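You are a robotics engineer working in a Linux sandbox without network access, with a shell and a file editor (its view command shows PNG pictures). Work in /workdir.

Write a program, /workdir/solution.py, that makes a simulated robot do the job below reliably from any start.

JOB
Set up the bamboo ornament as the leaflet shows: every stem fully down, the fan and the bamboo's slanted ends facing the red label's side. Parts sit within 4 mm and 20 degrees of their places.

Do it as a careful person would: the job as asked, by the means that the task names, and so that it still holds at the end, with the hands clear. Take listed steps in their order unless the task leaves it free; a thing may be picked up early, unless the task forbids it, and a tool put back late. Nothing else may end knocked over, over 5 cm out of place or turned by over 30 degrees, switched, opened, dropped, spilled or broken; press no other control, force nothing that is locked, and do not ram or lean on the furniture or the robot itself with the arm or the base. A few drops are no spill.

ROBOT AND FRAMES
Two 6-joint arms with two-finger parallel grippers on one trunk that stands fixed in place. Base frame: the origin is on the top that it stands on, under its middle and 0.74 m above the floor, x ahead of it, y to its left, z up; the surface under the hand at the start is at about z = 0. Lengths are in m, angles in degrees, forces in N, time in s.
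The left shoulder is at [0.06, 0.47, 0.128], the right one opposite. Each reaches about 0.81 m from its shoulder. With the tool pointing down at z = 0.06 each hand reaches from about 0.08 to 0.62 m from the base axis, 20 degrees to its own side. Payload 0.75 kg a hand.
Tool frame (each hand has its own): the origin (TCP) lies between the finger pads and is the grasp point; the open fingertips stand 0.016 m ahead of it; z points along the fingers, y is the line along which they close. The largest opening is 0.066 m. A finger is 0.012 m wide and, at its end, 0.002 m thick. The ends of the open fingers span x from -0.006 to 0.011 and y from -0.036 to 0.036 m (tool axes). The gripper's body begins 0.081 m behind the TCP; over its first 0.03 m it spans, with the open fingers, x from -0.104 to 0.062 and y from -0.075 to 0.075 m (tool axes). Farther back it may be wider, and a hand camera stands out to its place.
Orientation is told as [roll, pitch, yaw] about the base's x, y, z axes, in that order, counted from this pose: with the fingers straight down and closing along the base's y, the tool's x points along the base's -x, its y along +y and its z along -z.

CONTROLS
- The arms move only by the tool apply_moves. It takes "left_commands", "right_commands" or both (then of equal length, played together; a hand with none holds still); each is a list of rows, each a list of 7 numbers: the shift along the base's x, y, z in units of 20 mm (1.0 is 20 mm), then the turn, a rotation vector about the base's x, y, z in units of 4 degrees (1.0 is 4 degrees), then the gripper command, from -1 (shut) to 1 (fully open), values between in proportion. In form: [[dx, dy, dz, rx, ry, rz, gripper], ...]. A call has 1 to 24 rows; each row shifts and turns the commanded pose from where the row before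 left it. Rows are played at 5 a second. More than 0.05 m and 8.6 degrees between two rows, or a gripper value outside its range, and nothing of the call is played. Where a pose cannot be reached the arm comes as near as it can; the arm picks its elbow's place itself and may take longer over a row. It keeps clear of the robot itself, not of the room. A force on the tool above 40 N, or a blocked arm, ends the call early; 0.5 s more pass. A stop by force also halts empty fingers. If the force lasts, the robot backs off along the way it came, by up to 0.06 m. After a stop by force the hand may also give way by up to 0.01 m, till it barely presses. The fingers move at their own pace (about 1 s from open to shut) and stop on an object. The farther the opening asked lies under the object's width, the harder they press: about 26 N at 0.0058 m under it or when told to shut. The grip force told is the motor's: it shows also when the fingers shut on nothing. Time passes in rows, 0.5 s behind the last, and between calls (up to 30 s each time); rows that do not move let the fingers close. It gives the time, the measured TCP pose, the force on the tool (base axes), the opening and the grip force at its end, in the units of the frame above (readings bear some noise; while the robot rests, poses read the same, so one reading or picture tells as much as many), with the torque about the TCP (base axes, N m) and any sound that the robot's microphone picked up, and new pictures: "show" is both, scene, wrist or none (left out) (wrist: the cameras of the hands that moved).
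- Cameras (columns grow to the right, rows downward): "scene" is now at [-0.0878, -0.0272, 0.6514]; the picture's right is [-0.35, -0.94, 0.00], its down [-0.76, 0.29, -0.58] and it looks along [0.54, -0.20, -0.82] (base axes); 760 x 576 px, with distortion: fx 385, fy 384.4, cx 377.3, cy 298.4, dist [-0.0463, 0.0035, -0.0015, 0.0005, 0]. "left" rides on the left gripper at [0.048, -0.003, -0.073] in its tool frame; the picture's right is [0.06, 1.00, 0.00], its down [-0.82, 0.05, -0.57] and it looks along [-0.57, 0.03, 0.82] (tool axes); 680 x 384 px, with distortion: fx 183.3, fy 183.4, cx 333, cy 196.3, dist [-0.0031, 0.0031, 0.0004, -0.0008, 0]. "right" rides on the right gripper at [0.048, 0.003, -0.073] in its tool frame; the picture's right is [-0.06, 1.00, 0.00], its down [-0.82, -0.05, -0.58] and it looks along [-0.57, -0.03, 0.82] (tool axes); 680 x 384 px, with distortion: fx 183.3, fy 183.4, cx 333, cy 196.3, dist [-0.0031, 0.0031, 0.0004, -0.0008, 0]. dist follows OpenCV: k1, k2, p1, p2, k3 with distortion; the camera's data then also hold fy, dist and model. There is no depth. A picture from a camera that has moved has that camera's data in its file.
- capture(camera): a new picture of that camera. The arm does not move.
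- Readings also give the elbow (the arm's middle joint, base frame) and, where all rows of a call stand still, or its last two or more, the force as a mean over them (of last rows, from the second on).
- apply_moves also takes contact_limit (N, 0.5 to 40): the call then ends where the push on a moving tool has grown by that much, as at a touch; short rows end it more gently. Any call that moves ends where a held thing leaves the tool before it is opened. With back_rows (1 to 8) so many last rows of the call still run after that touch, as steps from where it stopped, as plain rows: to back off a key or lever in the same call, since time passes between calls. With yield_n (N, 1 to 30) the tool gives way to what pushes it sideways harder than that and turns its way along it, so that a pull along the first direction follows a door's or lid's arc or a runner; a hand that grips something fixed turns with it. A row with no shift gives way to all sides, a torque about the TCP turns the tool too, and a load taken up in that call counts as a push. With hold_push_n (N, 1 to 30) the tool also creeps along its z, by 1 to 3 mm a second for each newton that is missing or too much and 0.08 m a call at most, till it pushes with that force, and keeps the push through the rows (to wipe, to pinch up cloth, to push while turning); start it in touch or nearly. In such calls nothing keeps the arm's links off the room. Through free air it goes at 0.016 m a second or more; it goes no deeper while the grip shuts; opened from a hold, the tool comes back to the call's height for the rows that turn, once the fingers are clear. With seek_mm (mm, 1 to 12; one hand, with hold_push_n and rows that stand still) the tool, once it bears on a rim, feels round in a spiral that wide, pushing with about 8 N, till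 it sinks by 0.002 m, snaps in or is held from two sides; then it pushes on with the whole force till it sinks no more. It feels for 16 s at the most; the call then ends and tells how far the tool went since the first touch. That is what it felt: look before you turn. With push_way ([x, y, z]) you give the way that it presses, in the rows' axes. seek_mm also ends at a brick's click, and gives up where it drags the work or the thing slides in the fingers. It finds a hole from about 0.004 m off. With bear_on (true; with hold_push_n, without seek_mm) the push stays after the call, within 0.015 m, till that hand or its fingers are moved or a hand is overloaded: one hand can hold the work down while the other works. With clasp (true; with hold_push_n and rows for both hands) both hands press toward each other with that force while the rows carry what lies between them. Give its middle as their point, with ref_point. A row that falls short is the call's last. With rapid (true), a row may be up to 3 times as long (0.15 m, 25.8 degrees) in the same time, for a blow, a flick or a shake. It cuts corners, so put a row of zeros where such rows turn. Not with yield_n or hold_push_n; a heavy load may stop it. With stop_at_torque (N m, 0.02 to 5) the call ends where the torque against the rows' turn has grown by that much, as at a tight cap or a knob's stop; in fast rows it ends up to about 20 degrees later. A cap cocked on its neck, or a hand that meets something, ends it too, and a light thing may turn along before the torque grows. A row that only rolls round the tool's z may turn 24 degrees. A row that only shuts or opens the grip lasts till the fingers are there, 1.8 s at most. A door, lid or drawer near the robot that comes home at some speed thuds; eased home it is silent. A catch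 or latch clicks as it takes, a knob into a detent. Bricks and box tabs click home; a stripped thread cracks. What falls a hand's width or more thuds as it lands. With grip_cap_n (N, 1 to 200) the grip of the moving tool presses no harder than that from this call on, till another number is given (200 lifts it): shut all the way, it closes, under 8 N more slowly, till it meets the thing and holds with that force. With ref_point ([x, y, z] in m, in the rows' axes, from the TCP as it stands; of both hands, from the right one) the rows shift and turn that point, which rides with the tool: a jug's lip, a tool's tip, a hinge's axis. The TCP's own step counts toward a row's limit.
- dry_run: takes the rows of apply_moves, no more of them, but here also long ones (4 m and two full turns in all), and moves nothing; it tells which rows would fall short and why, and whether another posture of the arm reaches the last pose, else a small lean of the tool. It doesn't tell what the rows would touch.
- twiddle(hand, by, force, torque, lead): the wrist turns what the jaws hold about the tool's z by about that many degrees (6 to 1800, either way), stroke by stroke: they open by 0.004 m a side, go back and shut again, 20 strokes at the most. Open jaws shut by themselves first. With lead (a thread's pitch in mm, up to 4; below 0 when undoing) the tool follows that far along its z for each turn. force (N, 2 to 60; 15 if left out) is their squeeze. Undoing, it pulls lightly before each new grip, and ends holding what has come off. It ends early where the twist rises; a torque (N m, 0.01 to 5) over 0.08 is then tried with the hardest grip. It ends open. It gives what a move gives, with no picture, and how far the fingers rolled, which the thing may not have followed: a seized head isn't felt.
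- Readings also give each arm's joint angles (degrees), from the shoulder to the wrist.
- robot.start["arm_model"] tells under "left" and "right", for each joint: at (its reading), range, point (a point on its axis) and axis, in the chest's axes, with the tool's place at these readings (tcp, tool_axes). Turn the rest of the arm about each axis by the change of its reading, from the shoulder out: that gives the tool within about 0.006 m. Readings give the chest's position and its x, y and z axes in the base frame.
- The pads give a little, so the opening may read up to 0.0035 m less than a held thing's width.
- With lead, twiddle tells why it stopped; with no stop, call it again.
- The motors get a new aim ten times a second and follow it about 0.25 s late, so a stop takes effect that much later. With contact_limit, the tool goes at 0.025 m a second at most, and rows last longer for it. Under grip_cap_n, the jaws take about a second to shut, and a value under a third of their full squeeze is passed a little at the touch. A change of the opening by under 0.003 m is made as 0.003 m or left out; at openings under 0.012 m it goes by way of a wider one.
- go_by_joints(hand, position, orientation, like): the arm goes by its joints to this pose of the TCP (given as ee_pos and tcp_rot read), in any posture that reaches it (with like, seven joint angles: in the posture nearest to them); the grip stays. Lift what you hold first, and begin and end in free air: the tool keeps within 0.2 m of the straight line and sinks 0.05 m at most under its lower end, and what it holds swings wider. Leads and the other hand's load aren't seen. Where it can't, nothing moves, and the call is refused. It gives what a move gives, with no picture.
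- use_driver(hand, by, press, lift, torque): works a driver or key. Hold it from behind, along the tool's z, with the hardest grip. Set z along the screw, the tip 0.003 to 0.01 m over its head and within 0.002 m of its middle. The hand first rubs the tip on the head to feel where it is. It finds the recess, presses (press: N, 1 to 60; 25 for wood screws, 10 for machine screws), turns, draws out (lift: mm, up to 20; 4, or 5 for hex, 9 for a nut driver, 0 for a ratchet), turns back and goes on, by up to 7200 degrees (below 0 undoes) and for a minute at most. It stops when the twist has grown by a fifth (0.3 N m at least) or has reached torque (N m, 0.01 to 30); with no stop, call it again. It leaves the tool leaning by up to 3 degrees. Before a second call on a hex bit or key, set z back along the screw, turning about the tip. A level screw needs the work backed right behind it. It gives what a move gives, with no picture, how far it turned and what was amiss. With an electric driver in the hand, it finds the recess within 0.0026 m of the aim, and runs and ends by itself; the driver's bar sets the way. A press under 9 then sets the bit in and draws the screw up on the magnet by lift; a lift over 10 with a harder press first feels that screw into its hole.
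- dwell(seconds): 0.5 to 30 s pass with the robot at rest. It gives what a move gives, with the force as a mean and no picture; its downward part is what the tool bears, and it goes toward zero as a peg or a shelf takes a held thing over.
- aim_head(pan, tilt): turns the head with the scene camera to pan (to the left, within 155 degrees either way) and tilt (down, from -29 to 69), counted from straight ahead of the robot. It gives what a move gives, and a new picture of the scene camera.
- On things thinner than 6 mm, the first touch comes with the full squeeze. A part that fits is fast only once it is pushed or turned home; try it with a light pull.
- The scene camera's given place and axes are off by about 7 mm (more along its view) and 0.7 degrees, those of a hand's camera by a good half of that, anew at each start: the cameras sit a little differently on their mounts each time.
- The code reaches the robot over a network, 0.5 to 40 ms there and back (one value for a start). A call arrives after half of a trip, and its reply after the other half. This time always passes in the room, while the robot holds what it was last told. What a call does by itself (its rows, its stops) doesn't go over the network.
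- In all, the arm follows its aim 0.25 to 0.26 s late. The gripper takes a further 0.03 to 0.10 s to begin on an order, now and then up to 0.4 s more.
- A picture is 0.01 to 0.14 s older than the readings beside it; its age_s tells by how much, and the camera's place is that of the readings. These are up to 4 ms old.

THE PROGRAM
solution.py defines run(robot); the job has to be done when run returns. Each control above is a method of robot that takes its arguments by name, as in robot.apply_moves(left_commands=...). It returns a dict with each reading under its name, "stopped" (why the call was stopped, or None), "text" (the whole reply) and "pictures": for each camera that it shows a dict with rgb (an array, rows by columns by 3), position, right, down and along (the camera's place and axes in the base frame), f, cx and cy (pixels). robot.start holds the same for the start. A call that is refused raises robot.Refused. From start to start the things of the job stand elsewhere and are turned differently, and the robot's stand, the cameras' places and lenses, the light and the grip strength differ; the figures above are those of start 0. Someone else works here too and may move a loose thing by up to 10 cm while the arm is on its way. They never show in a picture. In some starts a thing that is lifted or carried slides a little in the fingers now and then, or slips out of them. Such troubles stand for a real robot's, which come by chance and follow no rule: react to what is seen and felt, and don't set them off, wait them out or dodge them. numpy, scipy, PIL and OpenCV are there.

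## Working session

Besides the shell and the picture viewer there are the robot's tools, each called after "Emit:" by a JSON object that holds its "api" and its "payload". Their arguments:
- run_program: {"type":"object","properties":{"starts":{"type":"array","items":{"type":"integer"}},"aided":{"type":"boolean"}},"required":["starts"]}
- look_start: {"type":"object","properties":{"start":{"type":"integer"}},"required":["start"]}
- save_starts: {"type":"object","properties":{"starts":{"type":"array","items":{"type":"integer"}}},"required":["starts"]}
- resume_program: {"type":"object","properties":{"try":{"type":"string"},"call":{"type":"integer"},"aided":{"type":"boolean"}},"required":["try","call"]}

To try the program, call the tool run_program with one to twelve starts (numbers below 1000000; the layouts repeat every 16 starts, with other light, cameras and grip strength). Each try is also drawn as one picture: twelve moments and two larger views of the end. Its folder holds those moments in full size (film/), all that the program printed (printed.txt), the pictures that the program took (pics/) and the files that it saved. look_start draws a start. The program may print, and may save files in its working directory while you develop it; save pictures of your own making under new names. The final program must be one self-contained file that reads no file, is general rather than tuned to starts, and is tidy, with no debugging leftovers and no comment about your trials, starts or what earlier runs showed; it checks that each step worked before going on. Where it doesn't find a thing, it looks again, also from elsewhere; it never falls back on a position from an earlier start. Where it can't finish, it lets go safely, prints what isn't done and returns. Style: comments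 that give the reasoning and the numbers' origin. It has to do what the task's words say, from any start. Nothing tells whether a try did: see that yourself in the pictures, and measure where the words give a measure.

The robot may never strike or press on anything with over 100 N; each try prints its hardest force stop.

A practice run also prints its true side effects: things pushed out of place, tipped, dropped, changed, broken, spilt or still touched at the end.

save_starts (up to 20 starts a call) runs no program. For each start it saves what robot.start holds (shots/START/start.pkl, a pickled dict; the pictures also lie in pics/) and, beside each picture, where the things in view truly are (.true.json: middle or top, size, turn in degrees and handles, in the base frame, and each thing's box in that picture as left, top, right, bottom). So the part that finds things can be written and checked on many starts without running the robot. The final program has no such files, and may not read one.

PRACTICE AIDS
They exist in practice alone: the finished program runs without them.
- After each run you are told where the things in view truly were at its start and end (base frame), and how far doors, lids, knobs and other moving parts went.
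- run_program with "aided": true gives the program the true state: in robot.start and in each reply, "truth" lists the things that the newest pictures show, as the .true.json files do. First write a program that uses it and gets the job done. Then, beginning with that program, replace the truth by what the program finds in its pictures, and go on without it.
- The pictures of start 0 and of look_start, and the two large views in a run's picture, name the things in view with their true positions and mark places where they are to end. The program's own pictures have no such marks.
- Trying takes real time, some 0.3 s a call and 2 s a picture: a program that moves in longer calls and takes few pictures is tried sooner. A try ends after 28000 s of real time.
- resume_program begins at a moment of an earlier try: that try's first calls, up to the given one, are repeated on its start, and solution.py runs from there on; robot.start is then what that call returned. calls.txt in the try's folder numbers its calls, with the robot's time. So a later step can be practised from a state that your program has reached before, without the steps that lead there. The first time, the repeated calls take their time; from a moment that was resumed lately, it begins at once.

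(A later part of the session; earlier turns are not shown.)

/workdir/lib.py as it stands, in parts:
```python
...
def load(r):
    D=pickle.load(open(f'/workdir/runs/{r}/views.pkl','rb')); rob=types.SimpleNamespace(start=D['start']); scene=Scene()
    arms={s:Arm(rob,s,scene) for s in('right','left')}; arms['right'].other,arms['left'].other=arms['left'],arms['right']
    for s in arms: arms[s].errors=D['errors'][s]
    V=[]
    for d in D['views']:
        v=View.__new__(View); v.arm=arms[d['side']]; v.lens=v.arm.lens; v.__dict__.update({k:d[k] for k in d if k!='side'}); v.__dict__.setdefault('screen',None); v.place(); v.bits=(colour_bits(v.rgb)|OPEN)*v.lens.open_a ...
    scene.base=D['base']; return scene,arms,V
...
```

```bash
cd /workdir && cat src/h_plan.py
```

```text
# ---------------------------------------------------------------- where to look from

def outlooks(arm, targets, distances, shun_other):
    """Postures, clear of everything, from which the arm's camera has one of the targets in the
    open upper part of its picture. Gives them with the camera's poses."""
    count, rng = len(targets), arm.scene.rng
    roll = rng.uniform(-np.pi, np.pi, count) * (rng.random(count) < 0.5)
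    tools = (tool_facing(rng.uniform(-np.pi, np.pi, count), rng.uniform(0, 85 * DEG, count))
             @ turn(Z, roll))
    cameras = tools @ arm.camera
    pixels = rng.uniform([0.2, 0.16], [0.8, 0.33], (count, 2)) * arm.lens.size
    rays = unit((cameras[:, :3, :3] @ arm.lens.rays(pixels)[..., None])[..., 0])
    tools[:, :3, 3] = targets - rays * rng.uniform(*distances, (count, 1)) - cameras[:, :3, 3]
    q, room = posture(tools, arm.shoulder)
    good = np.flatnonzero(room > 2 * DEG)[:400]
    good = good[arm.clearance(q[good], shun_other=shun_other) > 16 * MM]
    return q[good], tools[good] @ arm.camera


def showing(lens, area, cameras, points, near):
    """How well each camera shows each point, from 0 to 1, and from which direction. Beyond `near`
    things get small; flat views come out dark, and steep ones hide a part's stem under its head."""
    toward = cameras[..., None, :3, 3] - points
    inside = lookup(area, lens.pixels(carry(inverse(cameras), points))) > 0
    slope = np.interp(unit(toward)[..., 2], [0.25, 0.5, 0.87, 1], [0.02, 1, 1, 0.35])
    return inside * slope * np.minimum(1, near / norm(toward)) ** 2, unit(toward)


def offers(arm, points, weights, distances, earlier, solids, shun_other=False):
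    """Outlooks on some points: postures, camera poses, and how much each adds to earlier views.
    A point that has been seen is worth less, and hardly anything from the same direction."""
    targets = points[arm.scene.rng.choice(len(points), 4000, p=weights / weights.sum())]
    q, cameras = outlooks(arm, targets, distances, shun_other)
    near = np.mean(distances)
    # The arm comes to rest a degree or two off, so the points must be well inside the picture.
    area = cv2.erode(arm.lens.open_area(arm.camera, arm.width), np.ones((21, 21), np.uint8))
    gain, directions = showing(arm.lens, area, cameras, points, near)
    for view in earlier:
        seen, direction = showing(view.lens, view.bits, view.camera, points, near)
        alike = np.exp(-norm(directions - direction) ** 2 / 0.6)
        gain *= 1 - seen * view.sees(points, solids) * (0.3 + 0.65 * alike)
    best = np.argsort(-gain @ weights)[:max(60, 4000 // len(points))]
    screen = arm.other.screen(arm.other.ahead[:1]) if shun_other else None
    free = unhidden(cameras[best, :3, 3], points, solids, screen)
    return q[best], cameras[best], (gain[best] * free) @ weights


# ---------------------------------------------------------------- how to hold a part

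AZIMUTHS = np.arange(0, 360, 10) * DEG
BACK_OFF = 45 * MM              # the fingers come and go along their own axis from this far
HOVER = (HOLE_DEPTH + 12) * MM  # over its seat, a part waits 12 mm above the hole
LET_GO = 12 * MM                # it is let go this far above its seat, and slides down the rest
SPARE = 10 * MM                 # the fingers open at least this much wider than what they take
REPICK, HANDOVER = 6, 12        # what these detours cost, on the scale of ease()


class Grasps:
    """The ways to hold a kind of part. Each has a height on its axis, a tilt (0: from the top,
    180: from the foot) and a depth (how far the TCP goes past the axis), and comes in all
    AZIMUTHS round the axis. `tools` are the tool's poses in the part's frame."""

    def __init__(self, kind):
        hold, self.tilt, self.depth = grid(range(len(kind.holds)), np.r_[0:91:10, 110, 130, 155, 180],
                                           [-12, -7, 0]).T
        self.height, half = np.array(kind.holds)[hold.astype(int)].T
        self.width = 2 * half * MM
        self.tools = (along(Z, self.height[:, None] * MM) @ tool_facing(AZIMUTHS, self.tilt[:, None] * DEG)
                      @ along(Z, self.depth[:, None] * MM))
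        # A hold with the fingertips alone is less sure, and so is one from the side: there the
        # part can swing about the line between the pads, and the arm is at its softest.
        self.cost = (self.depth / 9) ** 2 + np.sin(self.tilt * DEG) ** 2
        if isinstance(kind, Bamboo):  # if it slides in the fingers, its slanted end gives no hold
            self.cost += 1.5 * np.exp((self.height - kind.neck) / 14)
        own = kind.solids(ORIGIN)
        self.usable = np.zeros(self.tools.shape[:2], bool)
        for n, tools in enumerate(self.tools):
            if self.depth[n] < -10 and half[n] > STEM:
                continue
            tools = tools if kind.depth else tools[:1]
            shut, apart = gripper_balls(self.width[n] + 3 * MM), gripper_balls(self.width[n] + SPARE)
            coming = tools[:, None] @ along(Z, np.linspace(0, -BACK_OFF, 4))
            self.usable[n] = ((gaps(carry(tools, shut[:, :3]), shut[:, 3], own).min(-1) > 0)
                              & (gaps(carry(coming, apart[:, :3]), apart[:, 3], own).min((1, 2)) > 4 * MM))

    def rate(self, rating, wanted):
        """Applies a rating to the wanted grasps; gives a table (way, azimuth) of costs."""
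        costs = np.full(self.usable.shape, np.inf)
        for width in np.unique(self.width):
            chosen = np.broadcast_to(wanted, costs.shape) & (self.width == width)[:, None]
            if chosen.any():
                costs[chosen] = rating(self.tools[chosen], width)
        return costs


GRASPS = {kind: Grasps(kind) for kind in set(ORDER)}


def ease(arm, stages, solids, shun_other=False):
    """Rates short straight moves that belong together. A stage is (tool poses, opening).
    Gives a cost for each move, infinite where it cannot be made."""
    q, room = posture(np.array([tools for tools, _ in stages]), arm.shoulder)
    swing, room = np.abs(q - q[0]).max((0, 2)), room.min(0)
    gap = np.where((room > 0) & (swing < 55 * DEG), AMPLE, -1.0)
    for postures, (_, opening) in zip(q, stages):
        alive = np.flatnonzero(gap > 0)
        for some in np.array_split(alive, len(alive) // 600 + 1):
            gap[some] = np.minimum(gap[some], arm.clearance(postures[some], gripper_balls(opening),
                                                            solids, shun_other))
    cost = (6 * np.exp(-gap.clip(0) / (5 * MM)) + 1.5 * np.exp(-room.clip(0) / (7 * DEG))
            + (swing / (35 * DEG)) ** 2
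            + sum(4 * np.exp(-(norm((q[0] - bad) * arm.LEVERS) / 0.12) ** 2) for bad in arm.shunned))
    return np.where(gap > 1 * MM, cost, np.inf)


def backed_off(tools, share=1.0):
    return tools @ along(Z, -share * BACK_OFF)


def open_stages(tools, width):
    return [(backed_off(tools, share), width + SPARE) for share in (0, 0.5, 1)]


def best_opening(arm, tool, width, solids):
    """The opening that leaves as much room inside the fingers as outside, up to 14 mm a side."""
    q = posture(backed_off(tool, np.linspace(0, 1, 4)), arm.shoulder)[0]
    return max(np.minimum(width + np.r_[8:29:4] * MM, WIDEST), key=lambda opening: min(
        (opening - width) / 2, arm.clearance(q, gripper_balls(opening), solids).min()))


def placing_ease(arm, part, hole, tools, width):
    """For grasps given as tool poses in the frame of the hole's seat."""
    seat = arm.scene.seat(hole)
    return ease(arm, open_stages(seat @ along(Z, LET_GO) @ tools, width)
                + [(seat @ along(Z, HOVER) @ tools, width)], arm.scene.obstacles(part))


def way_out(part):
    """The shift that frees a part: up its axis out of a hole, else straight up."""
    return (part.frame[:3, 2] if part.upright else Z) * HOVER


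def picking_ease(arm, part, tools, width):
    tools = part.frame @ tools
    cost = ease(arm, open_stages(tools, width) + [(shift(way_out(part)) @ tools, width)], arm.scene.around(part))
    tips = gripper_balls(width + SPARE)[[0, 3, len(FINGER_BALLS), len(FINGER_BALLS) + 3], :3]
    return np.where(carry(tools, tips)[..., 2].min(-1) > 2 * MM, cost, np.inf)


def best_of(tables):
    """The cheapest entry of {arm: costs (way, azimuth)}: cost, arm, way, azimuth."""
    arm = min(tables, key=lambda arm: tables[arm].min())
    return tables[arm].min(), arm, *np.unravel_index(tables[arm].argmin(), tables[arm].shape)


class Plan:
    """The costs of bringing a part into its hole. One that no hand can put in facing the right
    way goes in turned and is picked up again. `whim` adds chance, so that a new try differs."""

    def __init__(self, arms, part, hole, whim):
        self.arms, self.part, self.hole, self.whim = arms, part, hole, whim
        self.grasps = grasps = GRASPS[part.kind]
        self.holding = np.where(grasps.usable, grasps.cost[:, None], np.inf)
        self.holding += whim * arms[0].scene.rng.random(self.holding.shape)
        placing = {arm: grasps.rate(lambda *grasp: placing_ease(arm, part, hole, *grasp),
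                                    grasps.usable.any(1, keepdims=True)) for arm in arms}
        count = len(AZIMUTHS)
        # What is left to do once it is in the hole, turned by each of the AZIMUTHS.
        self.turning = np.zeros(count)
        if part.kind.faces:
            once = REPICK + np.array([min((self.holding + costs + np.roll(costs, -n, 1)).min()
                                          for costs in placing.values()) for n in range(count)])
            once[::count // part.kind.faces] = 0
            self.turning = np.min([once[n] + np.roll(once, n) for n in range(count)], 0)
        # What is left to do once a hand has it in each grasp.
        self.home = {arm: np.min([np.roll(costs, -n, 1) + self.turning[n] for n in range(count)], 0)
                     for arm, costs in placing.items()}

    def taking_over(self, taker, tool, width):
        """The costs (way, azimuth) of taking the part out of a hand that has it at `tool`. Only the
        grasps that promise most, by and large, are worked out."""
        giver = np.vstack([np.c_[carry(frame, balls[:, :3]), balls[:, 3]] for frame, opening in
                           open_stages(tool, width)[::2] for balls in [gripper_balls(opening)]])

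        def rating(tools, width):
            balls = gripper_balls(width + SPARE)
            centres = carry(np.array([tools, backed_off(tools, 0.6)]), balls[:, :3])
            gap = gaps(centres, balls[:, 3], [], (giver[:, :3], giver[:, 3])).min((0, 2))
            return np.where(gap > 4 * MM, 8 * np.exp(-gap.clip(0) / (6 * MM)), np.inf)

        draw = self.holding + self.onward(taker) + 5 * taker.scene.rng.random(self.holding.shape)
        return self.holding + self.grasps.rate(rating, np.isfinite(draw) & (draw <= np.sort(draw, None)[800]))

    def onward(self, arm):
        """Roughly what is left to do: a hand that cannot place the part can still hand it back."""
        return np.minimum(self.home[arm], 2 * HANDOVER)

    def totals(self, taking):
        """Adds what is left to do to {arm: costs of taking the part}. If it cannot be placed well
        from any of these grasps, the best few at each height are weighed for handing it over."""
        grasps, totals = self.grasps, {arm: costs + self.home[arm] for arm, costs in taking.items()}
        if best_of(totals)[0] < HANDOVER + 6:
            return totals
        for arm, costs in taking.items():
            ways = np.argsort(costs.min(1))[:np.isfinite(costs).any(1).sum()]
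            for height in np.unique(grasps.height):
                for way in ways[grasps.height[ways] == height][:3]:
                    grasp = way, costs[way].argmin()
                    rest = self.taking_over(arm.other, grasps.tools[grasp], grasps.width[way]) + self.onward(arm.other)
                    totals[arm][grasp] = min(totals[arm][grasp], costs[grasp] + HANDOVER + rest.min())
        return totals

    def first_grasp(self):
        """Cost, arm, way and azimuth of the best way to pick the part up."""
        part, grasps = self.part, self.grasps
        # A lying part that is taken far from its middle may swing down as it is lifted.
        lever = (grasps.height[:, None] - part.kind.length / 2) * norm(part.frame[:2, 2])
        for _ in range(1 if part.kind.faces else 4):
            best = best_of(self.totals({
                arm: self.holding + (lever / 30) ** 2
                + grasps.rate(lambda *grasp: picking_ease(arm, part, *grasp), grasps.usable) for arm in self.arms}))
            if np.isfinite(best[0]):
                break
            if not part.kind.faces:  # it is the same all round, so the gaps between the azimuths can be tried
                part.put(part.frame @ turn(Z, AZIMUTHS[1] / 4))
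        return best

    def seating(self):
        """Cost and turn of the best way to put the part in as it is held."""
        arm = self.part.holder
        costs = (placing_ease(arm, self.part, self.hole, turn(Z, AZIMUTHS) @ inverse(self.part.grip), arm.width)
                 + self.turning + self.whim * arm.scene.rng.random(len(AZIMUTHS)))
        return costs.min(), AZIMUTHS[costs.argmin()]

    def meeting(self):
        """Where both hands can have the held part: its frame, and the taker's way and azimuth."""
        giver, taker, grasps = self.part.holder, self.part.holder.other, self.grasps
        rng, solids, held = giver.scene.rng, giver.scene.obstacles(), inverse(self.part.grip)
        costs, found = self.totals({taker: self.taking_over(taker, held, giver.width)})[taker], []
        for grasp in zip(*np.unravel_index(np.argsort(costs, None)[:30], costs.shape)):
            # Between the arms and low, so that it would not fall far.
            frames = (pose(Rotation.random(3000, rng).as_matrix(),
                           rng.uniform([0.15, -0.2, 0.1], [0.42, 0.2, 0.3], (3000, 3)))
                      @ along(Z, -self.part.kind.heart * MM))
            hands = (giver, held, giver.width), (taker, grasps.tools[grasp], grasps.width[grasp[0]])
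            for arm, tool, _ in hands:
                frames = frames[posture(frames @ tool, arm.shoulder)[1] > 5 * DEG]
            frames = frames[giver.clearance(posture(frames @ held, giver.shoulder)[0], shun_other=False) > 20 * MM]
            if len(frames):
                total = (costs[grasp] + 4 * frames[:, 2, 3]
                         + sum(ease(arm, open_stages(frames @ tool, width), solids) for arm, tool, width in hands))
                found.append((total.min(), frames[total.argmin()], *grasp))
        cost, *best = min(found, key=lambda entry: entry[0], default=[np.inf])
        if not np.isfinite(cost):
            raise Trouble(f"the {self.part.kind.name} cannot be handed over as it is held")
        return best


def resting_place(part):
    """The tool pose that lays a held part as low as it can on a free piece of the table."""
    arm, count = part.holder, 6000
    rng, solids = arm.scene.rng, [solid for solid in arm.scene.obstacles() if solid is not TABLE]
    tools = (tool_facing(rng.uniform(-np.pi, np.pi, count), rng.uniform(0, 80 * DEG, count))
             @ turn(Z, rng.uniform(-np.pi, np.pi, count)))
    balls = arm.on_tool()
    lowest = (carry(tools, balls[:, :3])[..., 2] - balls[:, 3]).min(1)
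    tools[:, :3, 3] = np.c_[rng.uniform([0.1, -0.35], [0.45, 0.12], (count, 2)), 3 * MM - lowest]
    tools = tools[posture(tools, arm.shoulder)[1] > 0]
    own = part.balls_in(part.grip)
    centres = carry(tools, own[:, :3])
    stages = open_stages(tools, arm.width) + [(shift(HOVER * Z) @ tools, arm.width)]
    cost = (ease(arm, stages, solids + [TABLE.lowered(5 * MM)]) + centres[..., 2].mean(1) / (5 * MM)
            + (AMPLE - gaps(centres, own[:, 3], solids).min(1)) / (2 * MM))
    if not np.isfinite(cost).any():
        raise Trouble(f"there is no room to put the {part.kind.name} down")
    return tools[cost.argmin()]
```

```bash
cd /workdir && cat src/d_arm.py
```

```text
# ---------------------------------------------------------------- moving an arm

class Arm:
    """One arm. Its readings are off by some mm and degrees; `errors` holds what explains that:
    six joint offsets, a shift of the shoulder, and a shift and a turn of the camera on its mount.
    Everything outside this class is in true poses and true joint angles."""

    ERROR_SIZES = np.r_[np.array([1, 0.5, 0.5, 2.5, 1.5, 2.5]) * DEG, [2.5 * MM] * 3,
                        [3 * MM] * 3, [0.4 * DEG] * 3]
    LEVERS = np.array([0.6, 0.6, 0.5, 0.25, 0.3, 0.13])  # how far each joint moves the hand, m/rad
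    # A joint sags under its command by this much for each metre of lever that the arm's weight has
    # on it, and friction holds it till the command leads it by SLACK (both from logged moves; the
    # slack on the low side, as too much of it would make the joint overshoot).
    SOFTNESS = np.array([0, 2.15, 2.0, 4.5, 2.3, 0]) * DEG
    SLACK = np.array([0.22, 0.55, 0.38, 0.05, 0.05, 0.28]) * DEG

    def __init__(self, robot, side, scene):
        self.robot, self.side, self.scene = robot, side, scene
        self.other, self.errors = None, np.zeros(len(self.ERROR_SIZES))
        self.opening = WIDEST  # as told to the fingers
        self.load = None       # the Part in the fingers
        self.held_width = 0    # their opening when they took it
        self.ahead = []        # tool poses that it is about to take; the other arm keeps off them
        self.shunned = []      # postures in which a step has gone wrong
        # The robot keeps the hand, taken as wide open, out of this (mapped with dry_run).
        self.guard = cylinder(shift(SHOULDERS[side] * [1, 1, 0]), 119, (0, 88))
        self.take_reading(robot.start)
        self.lead = np.zeros(6)  # where each joint's command lies within its slack
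        picture = robot.start["pictures"][side]
        axes = np.array([picture["right"], picture["down"], picture["along"]]).T
        camera = pose(Rotation.from_matrix(axes).as_matrix(), picture["position"])
        self.mount = inverse(self.reading[1]) @ camera
        self.lens = Lens(picture)

    def take_reading(self, reply):
        joints = np.delete(reply[self.side + "_joint angles"], 2) * DEG
        if self.side == "left":
            joints *= [-1, 1, 1, -1, 1, -1]  # its rolling joints count the other way
        rotation = Rotation.from_euler("xyz", reply[self.side + "_tcp_rot"], degrees=True)
        self.reading = joints, pose(rotation.as_matrix() @ np.diag([-1, 1, -1]),
                                    reply[self.side + "_ee_pos"])
        self.width = reply[self.side + "_gripper_width"]
        self.force = np.array(reply[self.side + "_wrist_force"])

    def true_tool(self, joints, read_tool, errors):
        shoulder = SHOULDERS[self.side]
        return (links(joints + errors[:6], shoulder + errors[6:9])[0]
                @ inverse(links(joints, shoulder)[0]) @ read_tool)

    @property
    def shoulder(self):
        return SHOULDERS[self.side] + self.errors[6:9]

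    @property
    def camera(self):
        """The camera's pose on the tool."""
        return self.mount @ twist(self.errors[9:])

    @property
    def tool(self):
        return self.true_tool(*self.reading, self.errors)

    @property
    def q(self):
        return posture(self.tool, self.shoulder)[0]

    def on_tool(self):
        """The balls that ride on the tool as it is now, its load among them."""
        balls = gripper_balls(self.width)
        return np.vstack([balls, self.load.balls_in(self.load.grip)]) if self.load else balls

    def balls(self, tools, on_tool):
        """Centres and radii of the arm in all of these poses together."""
        centres, radii = arm_balls(posture(np.array(tools), self.shoulder)[0], self.shoulder, on_tool)
        return centres.reshape(-1, 3), np.tile(radii, len(tools))

    def claim(self):
        """The room that the other arm has to leave to this one."""
        return self.balls([self.tool] + self.ahead, self.on_tool())

    def screen(self, ahead=()):
        """What of it may hide something from the other arm's camera."""
        return self.balls([self.tool, *ahead], gripper_balls(self.width))

    def clearance(self, q, on_tool=None, solids=None, shun_other=True):
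        """The least gap to anything in postures q. Parts far from the TCP count as a little
        bigger, since a degree or two of sag moves them more."""
        on_tool = self.on_tool() if on_tool is None else on_tool
        centres, radii = arm_balls(q, self.shoulder, on_tool)
        count = len(on_tool)
        radii[:count] += 0.03 * norm(on_tool[:, :3])
        gap = gaps(centres, radii, self.scene.obstacles() if solids is None else solids,
                   self.other.claim() if shun_other else None).min(-1)
        own = norm(centres[..., :count:3, None, :] - centres[..., None, -4:, :])
        read_tool, hand = links(q - self.errors[:6], SHOULDERS[self.side])[0], gripper_balls(WIDEST)
        return np.min([gap, (own - radii[:count:3, None] - radii[-4:]).min((-1, -2)),
                       gaps(carry(read_tool, hand[:, :3]), hand[:, 3], [self.guard]).min(-1)], 0)

    def call(self, control, **arguments):
        try:
            reply = getattr(self.robot, control)(**arguments)
        except self.robot.Refused as refusal:
            raise Trouble(f"the robot refused a move: {refusal}") from None
        self.take_reading(reply)
        self.other.take_reading(reply)
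        return reply

    def sag(self, q):
        """The weight counts as one part at the hand's middle and 0.35 of that at the elbow."""
        tool, elbow, wrist = links(q[:, None] + 1e-4 * np.vstack([np.zeros(6), np.eye(6)]), self.shoulder)
        height = 0.35 * elbow[..., 2] + wrist[..., 2] + 0.1 * tool[..., 2, 2]
        return self.SOFTNESS * (height[:, 1:] - height[:, :1]) / 1e-4

    def follow(self, postures, picture=False):
        """Moves through these postures. The rows count from where the arm is read to be, and allow
        for the change in its sag. Where a joint turns round, its command crosses the slack at once."""
        path, leads = np.vstack([self.q, postures]), [self.lead]
        for step in np.diff(path, axis=0):
            leads.append(np.clip(leads[-1] + 10 * step, -self.SLACK, self.SLACK))
        aims = links(path + leads + self.sag(path) - self.errors[:6], SHOULDERS[self.side])[0]
        rows = []
        for step in difference(aims[:-1], aims[1:]) / ([20 * MM] * 3 + [4 * DEG] * 3):
            count = int(max(norm(step[:3]) / 2.4, norm(step[3:]) / 2.1)) + 1  # within a row's limits
            rows += [[*map(float, step / count), self.grip_command]] * count
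        self.lead = np.zeros(6)
        view = self.play(rows, picture)
        # A joint that has not stirred has taken up its part of the move in its slack.
        stuck = np.abs(self.q - path[0]) < 0.15 * DEG
        self.lead = np.clip(leads[-1] + stuck * (path[-1] - self.q), -self.SLACK, self.SLACK)
        return view

    @property
    def grip_command(self):
        return float(np.clip(2 * self.opening / WIDEST - 1, -1, 1))

    def still(self, count):
        return [[0.0] * 6 + [self.grip_command]] * count

    def play(self, rows, picture=False):
        """Plays rows; gives a View from their end if asked. A stop, or a load lost, is Trouble."""
        rows = rows + self.still(2 if picture else 0)
        for first in range(0, len(rows), 24):
            last = first + 24 >= len(rows)
            reply = self.call("apply_moves", show="wrist" if picture and last else "none",
                              **{self.side + "_commands": rows[first:first + 24]})
            if reply["stopped"]:
                raise Trouble(f"the {self.side} arm was stopped: {reply['stopped']}")
            if self.load and self.emptied():
                raise Trouble(f"the {self.load.kind.name} has slipped out of the fingers")
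        return View(self, reply) if picture else None

    def look(self):
        return self.play([], picture=True)

    def line(self, goal, step=10 * MM):
        """Postures that take the tool straight to a pose."""
        start = self.tool
        way = difference(start, goal)
        count = int(np.ceil(max(norm(way[:3]) / step, norm(way[3:]) / (5 * DEG), 1)))
        steps = twist(np.linspace(0, 1, count + 1)[1:, None] * way)
        poses = pose(steps[:, :3, :3] @ start[:3, :3], steps[:, :3, 3] + start[:3, 3])
        return posture(poses, self.shoulder)[0]

    def glide(self, goal, picture=False):
        return self.follow(self.line(goal), picture)

    def nudge(self, offset):
        self.glide(shift(offset) @ self.tool)

    def settle(self, goal, within):
        """Works the tool in on a pose, as friction leaves it short. `within`: mm along its axes."""
        before = np.zeros(3)
        for _ in range(5):
            miss = difference(ORIGIN, inverse(goal) @ self.tool)
            if (np.abs(miss[:3]) < np.multiply(within, MM)).all() and norm(miss[3:]) < 1.5 * DEG:
                return
            if miss[:3] @ unit(before) > max(0.8 * norm(before), 8 * MM):
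                raise Trouble(f"something holds the {self.side} hand up")
            before = miss[:3]
            self.glide(goal)

    def lift(self, offset):
        """Moves by an offset, and on along it till the readings show that it has got there."""
        goal, way = self.tool[:3, 3] + offset, unit(offset)
        for _ in range(3):
            left = (goal - self.tool[:3, 3]) @ way
            if left < 3 * MM:
                return
            self.nudge(left * way)

    def touch_down(self):
        """Goes straight down till it meets something, by 0.36 m at the most."""
        rows = [[0, 0, -0.75, 0, 0, 0, self.grip_command]] * 24
        self.call("apply_moves", show="none", contact_limit=6, **{self.side + "_commands": rows})

    def set_opening(self, opening):
        if abs(opening - self.opening) > 1 * MM:
            self.opening = min(opening, WIDEST)
            self.play(self.still(1))

    def grips(self, width):
        """Whether the shut fingers have met something about that wide. The pads give up to 3.5 mm,
        and a sprig's head is thinner in places than its outline."""
        return width - 9 * MM < self.width < width + 4 * MM

    def emptied(self):
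        """Whether the fingers have lost their hold; on a good one they close by 1.2 mm at most."""
        return self.width < max(self.held_width - 4 * MM, 0.4 * MM)

    def clear_of(self, tool, least=0.0):
        """The pose nearest to the given one, and at least so much higher, that has 15 mm of room
        all round and a straight way to it that is nowhere tighter than there."""
        offsets = np.vstack([grid([-1, 0, 1], [-1, 0, 1], [0]) * side + height * Z for side in (10 * MM, 22 * MM)
                             for height in np.r_[0, 6, 12:140:16] * MM + least]
                            + [np.outer(np.r_[15:100:15] * -MM, tool[:3, 2]) + least * Z])
        q, room = posture(along(offsets, np.linspace(0, 1, 7)) @ tool, self.shoulder)
        gap = self.clearance(q)
        lack = (np.maximum(15 * MM - gap[-1], 0) + 3 * np.maximum(gap[0] - gap.min(0), 0)
                + np.maximum(np.minimum(room[0], 0) - room.min(0), 0))
        return shift(offsets[(norm(offsets) + 15 * lack).argmin()]) @ tool

    def get_clear(self):
        for enough in (10 * MM, 4 * MM, 0):
            if self.clearance(self.q) < enough:
                self.glide(self.clear_of(self.tool))

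    def route(self, goal, rng):
        """Postures from here to a goal, joined by straight runs in the joints that keep clear of
        everything. A tree of runs grows from either end toward random stops till the two meet."""
        ends = np.array([self.q, goal])
        on_tool, solids = self.on_tool(), self.scene.obstacles()
        at_ends = self.clearance(ends, on_tool, solids)
        if at_ends[1] < 0 or (goal < LOWEST - 3 * DEG).any() or (goal > HIGHEST + 3 * DEG).any():
            raise NoWay(f"the {self.side} arm cannot be where it should go")

        def reach(a, b):
            """Gives b if the run from a to b is free, else a posture short of what blocks it.
            Near its ends a way may be as tight as they are; it has to open up from there."""
            q = np.linspace(a, b, int(np.abs(b - a) @ self.LEVERS / (15 * MM)) + 3)
            away = norm((q[:, None] - ends) * self.LEVERS)
            needed = np.minimum((at_ends - 3 * MM + 0.06 * care * away).min(1), care * 18 * MM)
            blocked = self.clearance(q, on_tool, solids) < needed
            return q[int(0.7 * blocked.argmax())] if blocked.any() else b

        def grow(tree, stop):
            way = min(tree, key=lambda way: norm((way[-1] - stop) * self.LEVERS))
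            tree.append(way + [reach(way[-1], stop)])
            return tree[-1]

        def shortened(way):
            for _ in range(50):
                a, b = np.sort(rng.integers(0, len(way) - 1, 2))
                cut = [way[n] + rng.choice([n == b, rng.random()]) * (way[n + 1] - way[n]) for n in (a, b)]
                if a < b and reach(*cut) is cut[1]:
                    way = way[:a + 1] + cut + way[b + 1:]
                    way = [q for q, before in zip(way, [np.inf] + way) if norm(q - before) > 1e-6]
            return np.array(way)

        care = 1
        if reach(ends[0], goal) is goal:
            return ends
        # The stops lie around the straight way, mostly above it, and ever farther out. From under
        # the other arm the only way out may be backward, so some lie behind the tool.
        count = 600
        share = np.clip(rng.uniform(-0.4, 1.4, (count, 1)), 0, 1)
        size, spread = rng.uniform(0.1, 1, (count, 1)), np.linspace(0.5, 3, count)[:, None]
        tools = links(ends[0] * (1 - share) + ends[1] * share, self.shoulder)[0]
        up = np.where(rng.random((count, 1)) < 0.2, -tools[:, :3, 2], Z)
        tools[:, :3, 3] += size * (spread * rng.normal(0, 0.05, (count, 3)) + 0.2 * up)
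        tools = tools @ twist(size * spread * rng.normal(0, [0] * 3 + [0.25] * 3, (count, 6)))
        trees = [[ends[0]]], [[ends[1]]]
        for n, stop in enumerate(np.clip(posture(tools, self.shoulder)[0], LOWEST, HIGHEST)):
            care = np.interp(n, [200, count], [1, 0.4])  # a tight way is better than none
            first = grow(trees[n % 2], stop)
            second = grow(trees[1 - n % 2], first[-1])
            if second[-1] is first[-1]:
                way = first + second[-2::-1]
                return shortened(way[::-1] if n % 2 else way)
        raise NoWay(f"no free way for the {self.side} arm")

    def travel(self, goal, picture=False):
        """Goes to a posture around the obstacles, slowly at both ends and where it is tight."""
        self.get_clear()
        way = self.route(goal, self.scene.rng)
        fine = np.vstack([np.linspace(a, b, 30)[1:] for a, b in zip(way, way[1:])])
        fine = np.vstack([way[:1], fine])
        tools = links(fine, self.shoulder)[0]
        steps = difference(tools[:-1], tools[1:])
        # A row is at most 32 mm, 7.5 degrees of the tool and 10 degrees of any joint.
        rows = np.max([norm(steps[:, :3]) / (32 * MM), norm(steps[:, 3:]) / (7.5 * DEG),
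                       np.abs(np.diff(fine, axis=0)).max(1) / (10 * DEG)], 0)
        time = np.r_[0, np.cumsum(rows * np.interp(self.clearance(fine[1:]), [18 * MM, AMPLE], [1.7, 1]))]
        pace = np.minimum(1, 0.4 * (1 + np.arange(int(time[-1]) + 3)))
        pace = np.minimum(pace, pace[::-1])
        ticks = np.cumsum(pace) / pace.sum() * time[-1]
        postures = np.stack([np.interp(ticks, time, joint) for joint in fine.T], 1)
        return self.follow(postures, picture)

    def park(self):
        """Goes high over its own side of the table, out of the other arm's way."""
        tool = shift([0.27, SHOULDERS[self.side][1], 0.36]) @ tool_facing(0, 0)
        goal = posture(tool, self.shoulder)[0]
        if np.abs(goal - self.q).max() > 6 * DEG:
            self.travel(goal)

    def make_room(self):
        """Sends the other arm away. If this one bars its way, this one goes first."""
        try:
            self.other.park()
        except NoWay:
            self.park()
            self.other.park()
```

```bash
cd /workdir && cat src/b_kin.py; cat t105.py; ls shots | head -50 | tr '\n' ' '; cat dev/trace.py
```

```text
# ---------------------------------------------------------------- the arm's geometry
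# Link lengths and the upper arm's crank are those of robot.start["arm_model"]. The joint limits
# are its ranges less a reserve; the wrist is kept bent one way, clear of its singular posture,
# so that every tool pose has one posture and the robot's own choice agrees with ours.
UPPER_ARM, CRANK, FOREARM, WRIST_TO_TCP = 0.30594, 11.31 * DEG, 0.3, 0.19974
SHOULDERS = {"left": np.array([0.06, 0.47, 0.128]), "right": np.array([0.06, -0.47, 0.128])}
LOWEST = np.array([-165, -96, 22, -162, 14, -162]) * DEG
HIGHEST = np.array([165, 65, 170, 162, 120, 162]) * DEG
WIDEST = 0.066


def links(q, shoulder):
    """Tool pose, elbow and wrist for joint angles q (..., 6)."""
    upper = turn(Z, q[..., 0]) @ turn(Y, q[..., 1] + CRANK)
    fore = upper @ turn(Y, q[..., 2] - CRANK)
    tool = fore @ turn(Z, q[..., 3]) @ turn(Y, q[..., 4]) @ turn(Z, q[..., 5])
    elbow = shoulder + UPPER_ARM * upper[..., :3, 2]
    wrist = elbow + FOREARM * fore[..., :3, 2]
    tool[..., :3, 3] = wrist + WRIST_TO_TCP * tool[..., :3, 2]
    return tool, elbow, wrist


def posture(tool, shoulder):
    """Joint angles for tool poses, and how far they keep from the limits (below 0: no way)."""
    wrist = tool[..., :3, 3] - WRIST_TO_TCP * tool[..., :3, 2] - shoulder
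    waist = np.arctan2(wrist[..., 1], wrist[..., 0])
    cosine = (norm(wrist) ** 2 - UPPER_ARM ** 2 - FOREARM ** 2) / (2 * UPPER_ARM * FOREARM)
    bend = np.arccos(np.clip(cosine, -1, 1))
    lean = (np.arctan2(norm(wrist[..., :2]), wrist[..., 2])
            - np.arctan2(FOREARM * np.sin(bend), UPPER_ARM + FOREARM * np.cos(bend)))
    hand = turn(Y, -lean - bend) @ turn(Z, -waist) @ tool
    q = np.stack([waist, lean - CRANK, bend + CRANK,
                  np.arctan2(hand[..., 1, 2], hand[..., 0, 2]),
                  np.arccos(np.clip(hand[..., 2, 2], -1, 1)),
                  np.arctan2(hand[..., 2, 1], -hand[..., 2, 0])], -1)
    return q, np.minimum(q - LOWEST, HIGHEST - q).min(-1)


def tool_facing(azimuth, tilt):
    """The tool tilted from straight down toward an azimuth, its camera on the lower side."""
    return turn(Z, azimuth) @ turn(Y, np.pi - np.asarray(tilt))


# The gripper as balls (x, y, z, radius in mm, tool axes), from the task's figures and from
# pictures of one hand taken by the other. A finger is a wedge: (z, from x, to x, thickness).
FINGER = [(15, -3, 8, 2.5), (10, -4.5, 9.5, 4), (4, -7, 11.5, 6), (-3, -9.5, 13.5, 8.5),
          (-12, -13, 16.5, 11.5), (-23, -17, 20, 15.5), (-35, -22, 24, 19.5),
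          (-47, -25, 27, 23), (-65, -21, 22, 26)]
FINGER_BALLS = MM * np.array([(x, t / 2, z, t / 2) for z, x0, x1, t in FINGER for x in
                              np.linspace(x0 + t / 2, x1 - t / 2, 3 if z < 0 else 4)])
BODY_BALLS = MM * np.array(
    [(x, y, -86, 12) for x in (-11, 12) for y in np.linspace(-66, 66, 9)]      # finger rail
    + [(-30, y, -86, 12) for y in (-18, 0, 18)] + [(-50, 0, -100, 16)]        # bracket
    + [(-86, 0, -116, 33), (48, 0, -82, 19), (32, 0, -92, 12)]                # both cameras
    + [(-10, 0, -113, 33), (-5, 0, -145, 32), (0, 0, -175, 34), (0, 0, -200, 36)])  # to the wrist


def gripper_balls(opening):
    """(n, 4) in tool axes, the fingers first."""
    finger = FINGER_BALLS + [0, opening / 2, 0, 0]
    return np.vstack([finger, finger * [1, -1, 1, 1], BODY_BALLS])


def arm_balls(q, shoulder, on_tool):
    """Centres (..., n, 3) and radii (n) of the whole arm, with the given balls on its tool."""
    tool, elbow, wrist = links(q, shoulder)
    fore = np.linspace(0, 0.86, 7)[:, None]
    upper = np.linspace(0.56, 0.88, 4)[:, None]
    centres = np.concatenate([carry(tool, on_tool[:, :3]),
                              elbow[..., None, :] * (1 - fore) + wrist[..., None, :] * fore,
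                              shoulder * (1 - upper) + elbow[..., None, :] * upper], -2)
    return centres, np.r_[on_tool[:, 3], [0.045] * 7, [0.055] * 4]


# ---------------------------------------------------------------- obstacles

class Solid:
    """A box with rounded upright edges; fully rounded, a cylinder. Sizes in mm, in its frame.
    Its top may be cut off at a slant, down by `slant` mm toward -y, or be domed."""

    def __init__(self, frame, x, y, z, rounding=0.0, slant=0.0, dome=0.0):
        spans = MM * np.array([x, y, z], float)
        self.half = (spans[:, 1] - spans[:, 0]) / 2
        self.frame = frame @ shift(spans.mean(1))
        self.rounding, self.slant, self.dome = rounding * MM, slant * MM, dome * MM
        self.extent = np.abs(self.frame[:3, :3]) @ self.half

    def lowered(self, drop):
        solid = copy(self)
        solid.frame = shift(-drop * Z) @ self.frame
        return solid

    def distance(self, points):
        local = (points - self.frame[:3, 3]) @ self.frame[:3, :3]
        beyond = np.abs(local) - self.half
        side = corner_distance(beyond[:, 0], beyond[:, 1], self.rounding)
        distance = corner_distance(side, beyond[:, 2], self.dome)
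        if self.slant:
            normal = unit(np.array([0, -self.slant, 2 * self.half[1]]))
            distance = np.maximum(distance, (local - self.half) @ normal)
        return distance


def corner_distance(a, b, radius):
    a, b = a + radius, b + radius
    return np.hypot(np.maximum(a, 0), np.maximum(b, 0)) + np.minimum(np.maximum(a, b), 0) - radius


def block(frame, half_x, half_y, height):
    return Solid(frame, (-half_x, half_x), (-half_y, half_y), (0, height))


def cylinder(frame, radius, z, **top):
    return Solid(frame, (-radius, radius), (-radius, radius), z, radius, **top)


AMPLE = 0.03  # gaps are not worked out beyond this


def gaps(centres, radii, solids, balls=None):
    """The gap between each ball and the nearest solid, or the nearest of some other balls."""
    points = centres.reshape(-1, 3)
    size = np.broadcast_to(radii, centres.shape[:-1]).ravel()
    gap = np.full(len(points), AMPLE)
    columns = np.ascontiguousarray(points.T)

    def within(middle, extent):
        near = np.flatnonzero(np.abs(columns[2] - middle[2]) < size + (extent[2] + AMPLE))
        for i in (1, 0):
            near = near[np.abs(columns[i, near] - middle[i]) < size[near] + (extent[i] + AMPLE)]
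        return near

    for solid in solids:
        near = within(solid.frame[:3, 3], solid.extent)
        if len(near):
            gap[near] = np.minimum(gap[near], solid.distance(points[near]) - size[near])
    if balls is not None:
        others, other_radii = balls
        low, high = (others - other_radii[:, None]).min(0), (others + other_radii[:, None]).max(0)
        near = within((low + high) / 2, (high - low) / 2)
        for some in np.array_split(near, len(near) // 4000 + 1):
            apart = cdist(points[some], others) - other_radii
            gap[some] = np.minimum(gap[some], apart.min(1) - size[some])
    return gap.reshape(centres.shape[:-1])


# where on the table can a toppled kale be taken and placed?
from lib import *
r=sys.argv[1]; D,sc,arms,V=load2(r); n=[i for i,d in enumerate(D['views']) if d['tag']=='pick' and d['state']['parts'][7][0][2,3]>.03 and not d['state']['parts'][7][2]][0]
D,sc,arms,V=restore(r,n); A=[arms['right'],arms['left']]; p=sc.parts[8]; home=p.frame[:3,3].copy(); rng=np.random.default_rng(1)
for a in A: a.reading=(lambda q:(q-a.errors[:6],links(q-a.errors[:6],SHOULDERS[a.side])[0]))(posture(shift([0.27, SHOULDERS[a.side][1], 0.36]) @ tool_facing(0, 0),a.shoulder)[0])
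pl=Plan(A,p,8,0); o=[]; tot=0
while tot<12:
    d=rng.uniform(.05,.12); an=rng.uniform(0,7); c=home+d*np.array([np.cos(an),np.sin(an),0]); tilt=rng.choice([77,77,77,180])
    F=shift(c)@turn(Z,rng.uniform(0,7))@turn(X,tilt*DEG)@along(Z,-.038); F=along(Z,-lowest(KALE,F)*MM)@F; b=p.balls_in(F)
    if gaps(b[:,:3],b[:,3],sc.things(p)+FIXED).min()<0: continue
    tot+=1; p.put(F); cost=pl.first_grasp()[0]
    o.append('%.0f'%cost if np.isfinite(cost) else 'INF(%d,%d,t%d,az%d)'%(*(c[:2]/MM),tilt,np.arctan2(F[1,2],F[0,2])/DEG))
print(r[-3:],(home[:2]/MM).round(),' '.join(o),flush=True)
0 1 10 1003 11 12 13 14 15 16 17 18 19 2 20 21 22 23 24 25 26 27 28 29 3 30 31 4 43 5 59 6 7 75 8 9 

# ======== development trace (not part of the final program)
import pickle, time, os, functools, traceback
np.set_printoptions(precision=1, suppress=True, linewidth=250)
_LOG = []
def log(*a):
    if not _LOG: _LOG.append(open('log.txt', 'w'))
    print(*a, file=_LOG[0], flush=True)
_T = dict(views=[], moves=[], fits=[], time=0, truth=[], job=None, depth=0, calls=0)
_NAMES = {'purple kale rosette': 'kale rosette'}
def dv(a, b): return difference(a, b) / ([MM] * 3 + [DEG] * 3)
def _state(sc):
    return dict(base=sc.base, leaflet=sc.leaflet, stands={h: s.frame for h, s in sc.stands.items()},
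                parts=[(None if p.frame is None else p.frame.copy(), p.lost, p.holder and p.holder.side) for p in sc.parts])
_call = Arm.call
def _call2(self, control, **k):
    r = _call(self, control, **k); _T['time'] = r['time']; _T['calls'] += 1
    if r.get('truth'): _T['truth'] = r['truth']
    if r.get('heard'): log('   HEARD', r['heard'], r['time'], 'call', _T['calls'])
    if r.get('stopped'): log('   STOPPED', r['stopped'], r['time'], 'call', _T['calls'], self.width, self.force)
    _T['reply'] = r; _T['moves'].append((self.side, k.get(self.side + '_commands'), self.reading, self.force, self.width, r['time'], r['stopped'], _T.get('tag'), self.load and self.load.kind.name))
    return r
Arm.call = _call2
_vinit = View.__init__
def _vinit2(self, arm, reply):
    _vinit(self, arm, reply); self.n = len(_T['views'])
    _T['views'].append(dict(tag=_T.get('tag', ''), side=arm.side, reading=self.reading, opening=self.opening, screen=self.screen, call=_T['calls'],
                            jpg=cv2.imencode('.png', self.raw)[1], truth=reply.get('truth'), t=reply['time'], state=_state(arm.scene)))
View.__init__ = _vinit2
def _truth_of(part):
    sc = _T['job'].scene
    c = [t for t in _T['truth'] if _NAMES.get(t['name'], t['name']) == part.kind.name]
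    b = [t for t in _T['truth'] if t['name'] == 'ornament base']
    if b: _T['off'] = sc.base[:3, 3] - np.array(b[0]['centre']) * [1, 1, 0]
    if not c or part.frame is None or 'off' not in _T: return ''
    L = {PINE: 128, BERRY: 118, PLUM: 125, KALE: 76}.get(part.kind, part.kind.length)
    mine = part.point(L / 2); t = min(c, key=lambda t: norm(t['centre'] + _T['off'] - mine))
    return 'TRUE %s tilt %s/%.0f yaw %s/%.0f' % ((t['centre'] + _T['off'] - mine) / MM, t.get('tilt'), np.arccos(part.frame[2, 2]) / DEG, t.get('yaw'), heading(part.frame) / DEG)
_locate = Fitter.locate
def _locate2(self, rng, by_colour=False):
    f = _locate(self, rng, by_colour); guess, views = self.guess, self.views
    name = next((k.name for k in ORDER if k.look is self.look), 'block')
    _T['fits'].append(dict(name=name, views=[getattr(v, 'n', -1) for v in views], cams=[v.camera for v in views], guess=guess.frame, pivot=guess.pivot, spread=guess.spread, frame=f.frame, support=f.merit, tag=_T.get('tag')))
    if _T.get('tag') not in ('take_stock', 'survey'):
        extra = ''
        if _T.get('part') is not None and _T['part'].kind.look is self.look:
            p = _T['part']; q = Part(p.kind, f.frame); extra = _truth_of(q)
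            if not p.holder: extra += ' col %.2f' % agreement(self.look, f.frame[None], views, [v.sees(carry(f.frame, self.look.points), self.solids) for v in views])[0]
        log('      fit#%d' % (len(_T['fits']) - 1), name[:5], [getattr(v, 'n', -1) for v in views], '%.2f/%d' % (f.merit, f.count), 'BLIND' * bool(0.4 * DEG < guess.spread[4] < 0.6 * DEG), f.steps * guess.spread / ([MM] * 3 + [DEG] * 3), extra)
    return f
Fitter.locate = _locate2
_jfit = Job.fit
def _jfit2(self, part, *a, **k):
    _T['part'] = part
    try: return _jfit(self, part, *a, **k)
    finally: _T['part'] = None
Job.fit = _jfit2
_find_part = find_part
def find_part(kind, hint, views, scene):
    f = _find_part(kind, hint, views, scene)
    log('    find', kind.name, len(views), f and '%.2f/%d' % (f.merit, f.count), f and f.frame[:3, 3] / MM, f and f.frame[:3, 2])
    return f
_calibrate = calibrate
def calibrate(arms, s):
    r = _calibrate(arms, s); _T['cal'] = r[1]; return r
_track = track_base
def track_base(views, scene):
    b = scene.base; r = _track(views, scene); d = dv(b, scene.base)[[0, 1, 5]]
    if not r or np.abs(d).max() > 1: log('      base', r, d)
    return r
def _wrap(cls, name, before=None, after=None):
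    f = getattr(cls, name)
    @functools.wraps(f)
    def g(self, *a, **k):
        old = _T.get('tag'); 
        if before: _T['tag'] = name; log('[%.0f c%d cpu%.0f r%d]' % (_T['time'], _T['calls'], time.process_time(), time.time() % 100000), name, before(self, *a, **k))
        try: r = f(self, *a, **k)
        finally: _T['tag'] = old
        if after: log('    ', name, '->', after(self, r, *a, **k))
        return r
    setattr(cls, name, g)
def _foot(job, part, mouth): return (part.point(0) - mouth) / MM
def _stock(j):
    return '\n' + '\n'.join('       %s %s %s' % (p.kind.name, 'LOST' if p.lost else '%s %s %.0f' % (p.frame[:3, 3] / MM, p.frame[:3, 2], heading(p.frame) / DEG), '') for p in j.scene.parts) + '\n       stands %s leaflet %s' % ([(h, s.frame[:2, 3] / MM) for h, s in j.scene.stands.items()], j.scene.leaflet is not None and (j.scene.leaflet[:2, 3] / MM, round(heading(j.scene.leaflet) / DEG)))
_wrap(Job, 'survey', lambda j: '', lambda j, r: (_T['cal'].round(2).tolist(), j.scene.base[:2, 3] / MM, heading(j.scene.base) / DEG, [a.errors[:6] / DEG for a in j.arms]))
_wrap(Job, 'take_stock', lambda j, v: len(v), lambda j, r, v: _stock(j))
_wrap(Job, 'search', lambda j: '')
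_wrap(Job, 'inspect', lambda j: '', lambda j, r: j.missing())
_wrap(Job, 'fill', lambda j, h: '================ %d %s' % (h, ORDER[h].name))
_wrap(Job, 'pick', lambda j, arm, p, w, a: (arm.side, p.kind.name, 'h%d t%d d%d az%d' % (GRASPS[p.kind].height[w], GRASPS[p.kind].tilt[w], GRASPS[p.kind].depth[w], a * 10), _truth_of(p)),
      lambda j, r, arm, p, w, a: 'width %.1f force %s' % (arm.width / MM, arm.force))
_wrap(Job, 'insert', lambda j, p, h, t: (p.holder.side, 'turned %.0f' % (t / DEG)))
_wrap(Job, 'hand_over', lambda j, p: '')
_wrap(Job, 'put_down', lambda j, p: '')
_wrap(Job, 'recover', lambda j, t, regrasp: ('TROUBLE', t, [a.width for a in j.arms]))
_wrap(Job, 'sight', None, lambda j, r, p, h, watching=False: 'foot %s axis %s' % (_foot(j, p, h), p.frame[:2, 2] / DEG))
_wrap(Job, 'verify', None, lambda j, r, ps, v: '; '.join('%s %s z %.1f yaw %.0f' % (p.kind.name[:5], 'LOST' if p.lost else '', p.frame[2, 3] / MM - HOLE_FLOOR, wrapped(heading(p.frame) - heading(j.scene.base)) / DEG) for p in ps))
_wrap(Plan, 'first_grasp', None, lambda p, r: 'cost %.1f' % r[0])
_wrap(Plan, 'seating', None, lambda p, r: 'cost %.1f' % r[0])
_lower, _nudge, _settle, _setop = Job.lower, Arm.nudge, Arm.settle, Arm.set_opening
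def _lower2(self, part, hole, aside):
    _T['low'] = (self, part, hole); _T['steps'] = []
    try: return _lower(self, part, hole, aside)
    finally: _T['low'] = None; log('     lower', ' '.join(_T['steps']))
def _nudge2(self, offset):
    _nudge(self, offset)
    if _T.get('low'): _T['steps'].append('(%.1f %.1f %.1f|%.1f)' % (*_foot(*_T['low']), self.force[2]))
def _settle2(self, goal, within):
    a = dv(ORIGIN, inverse(goal) @ self.tool); n = _T['calls']; _settle(self, goal, within)
    log('       settle', a, _T['calls'] - n, dv(ORIGIN, inverse(goal) @ self.tool))
def _setop2(self, o):
    _setop(self, o)
    if o == 0: log('       shut %.1f' % (self.width / MM), _T['reply'][self.side + '_grasp_force'])
Job.lower, Arm.nudge, Arm.settle, Arm.set_opening = _lower2, _nudge2, _settle2, _setop2
_jinit = Job.__init__
def _jinit2(self, robot): _jinit(self, robot); _T['job'] = self
Job.__init__ = _jinit2
_run = run
def run(robot):
    try: _run(robot)
    except Exception: log(traceback.format_exc()); raise
    finally:
        j = _T['job']; log('END', _T['time'], _T['calls'], 'pictures', len(_T['views']), 'cpu', time.process_time(), 'r', time.time() % 100000, j.missing())
        pickle.dump(dict(views=_T['views'], fits=_T['fits'], moves=_T['moves'], errors={a.side: a.errors for a in j.arms}, start=robot.start, base=j.scene.base), open('views.pkl', 'wb'))
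```

```bash
cd /workdir && ls shots/5 shots/6 shots/5/pics; python - <<'E'
import json,glob
for s in [0,1,2,3,4,5,6,7,8,9,10,11,12,13,14,15]:
    seen={}
    for f in glob.glob(f'shots/{s}/**/*.true.json',recursive=True):
        d=json.load(open(f))
        L=d if isinstance(d,list) else d.get('things',d)
        for t in L:
            c=t.get('centre') or t.get('top') or t.get('middle')
            if c and c[1]>0.1 or 'kale' in t['name']: seen[t['name']]=(c,t.get('size'))
    print(s,{k[:14]:[round(x*1000) for x in v[0]] for k,v in seen.items() if v[0] and v[0][1]<0.33})
E
```

```text
shots/5:
pics
start.pkl

shots/5/pics:
000_left.json
000_left.png
000_left.true.json
000_right.json
000_right.png
000_right.true.json
000_scene.json
000_scene.png
000_scene.true.json

shots/6:
pics
start.pkl
0 {'tall bamboo': [295, 124, 99], 'purple kale ro': [190, 94, 38], 'yellow plug': [330, 216, 7], 'yellow lead': [220, 276, 3]}
1 {'purple kale ro': [201, -208, 38], 'yellow plug': [380, 286, 7], 'yellow lead': [270, 226, 3]}
2 {'purple kale ro': [361, -20, 38], 'yellow plug': [330, 166, 7], 'yellow lead': [220, 226, 3]}
3 {'purple kale ro': [201, -37, 38], 'yellow plug': [380, 166, 7], 'yellow lead': [270, 226, 3]}
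4 {'tall bamboo': [319, 128, 99], 'purple kale ro': [147, 27, 38], 'yellow plug': [330, 216, 7], 'yellow lead': [220, 276, 3]}
5 {'tall bamboo': [237, 125, 99], 'purple kale ro': [369, 122, 38], 'yellow plug': [330, 216, 7]}
6 {'tall bamboo': [349, 124, 99], 'purple kale ro': [549, 103, 38], 'yellow lead': [270, 276, 3]}
7 {'tall bamboo': [233, 102, 99], 'purple kale ro': [169, 113, 30], 'yellow plug': [380, 216, 7], 'yellow lead': [270, 276, 3]}
8 {'tall bamboo': [406, 132, 99], 'purple kale ro': [137, 120, 38], 'yellow plug': [380, 216, 7], 'yellow lead': [270, 276, 3]}
9 {'purple kale ro': [120, -104, 38], 'yellow plug': [380, 286, 7], 'yellow lead': [270, 226, 3]}
10 {'purple kale ro': [85, -25, 38], 'yellow plug': [380, 286, 7], 'yellow lead': [270, 226, 3]}
11 {'tall bamboo': [317, 152, 99], 'purple kale ro': [231, 168, 30], 'yellow plug': [330, 216, 7], 'yellow lead': [219, 276, 3]}
12 {'tall bamboo': [263, 137, 99], 'purple kale ro': [137, -65, 38], 'yellow lead': [220, 276, 3]}
13 {'tall bamboo': [365, 119, 99], 'purple kale ro': [117, 111, 38], 'yellow plug': [380, 216, 7], 'yellow lead': [270, 276, 3]}
14 {'tall bamboo': [347, 121, 99], 'purple kale ro': [155, 51, 38], 'yellow plug': [330, 216, 7], 'yellow lead': [219, 276, 3]}
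15 {'purple kale ro': [86, -142, 38], 'yellow plug': [330, 216, 7], 'yellow lead': [219, 276, 3]}
```

```bash
cd /workdir && python - <<'E'
import json,glob
for s in [5,6,0,9]:
    seen={}
    for f in glob.glob(f'shots/{s}/**/*.true.json',recursive=True):
        d=json.load(open(f))
        L=d if isinstance(d,list) else d.get('things',d)
        for t in L:
            c=t.get('centre') or t.get('top') or t.get('middle')
            if c and c[1]>0.16: seen[t['name']]=(c,t.get('size'))
    print(s,{k[:18]:([round(x*1000) for x in v[0]],v[1] and [round(x*1000) for x in v[1]]) for k,v in seen.items()})
E
```

```text
5 {'wiring chart': ([601, 540, 163], [420, 178, 325]), 'blue plug': ([328, 392, 7], [16, 14, 46]), 'yellow plug': ([330, 216, 7], [16, 14, 50])}
6 {'yellow plug': ([380, 336, 7], [16, 14, 50]), 'yellow lead': ([270, 276, 3], None)}
0 {'wiring chart': ([601, 540, 163], [420, 178, 325]), 'blue plug': ([328, 392, 7], [16, 14, 46]), 'yellow plug': ([330, 216, 7], [16, 14, 50]), 'yellow lead': ([220, 276, 3], None)}
9 {'wiring chart': ([651, 490, 163], [420, 178, 325]), 'blue plug': ([378, 342, 7], [16, 14, 46]), 'yellow plug': ([380, 286, 7], [16, 14, 50]), 'yellow lead': ([270, 226, 3], None)}
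```

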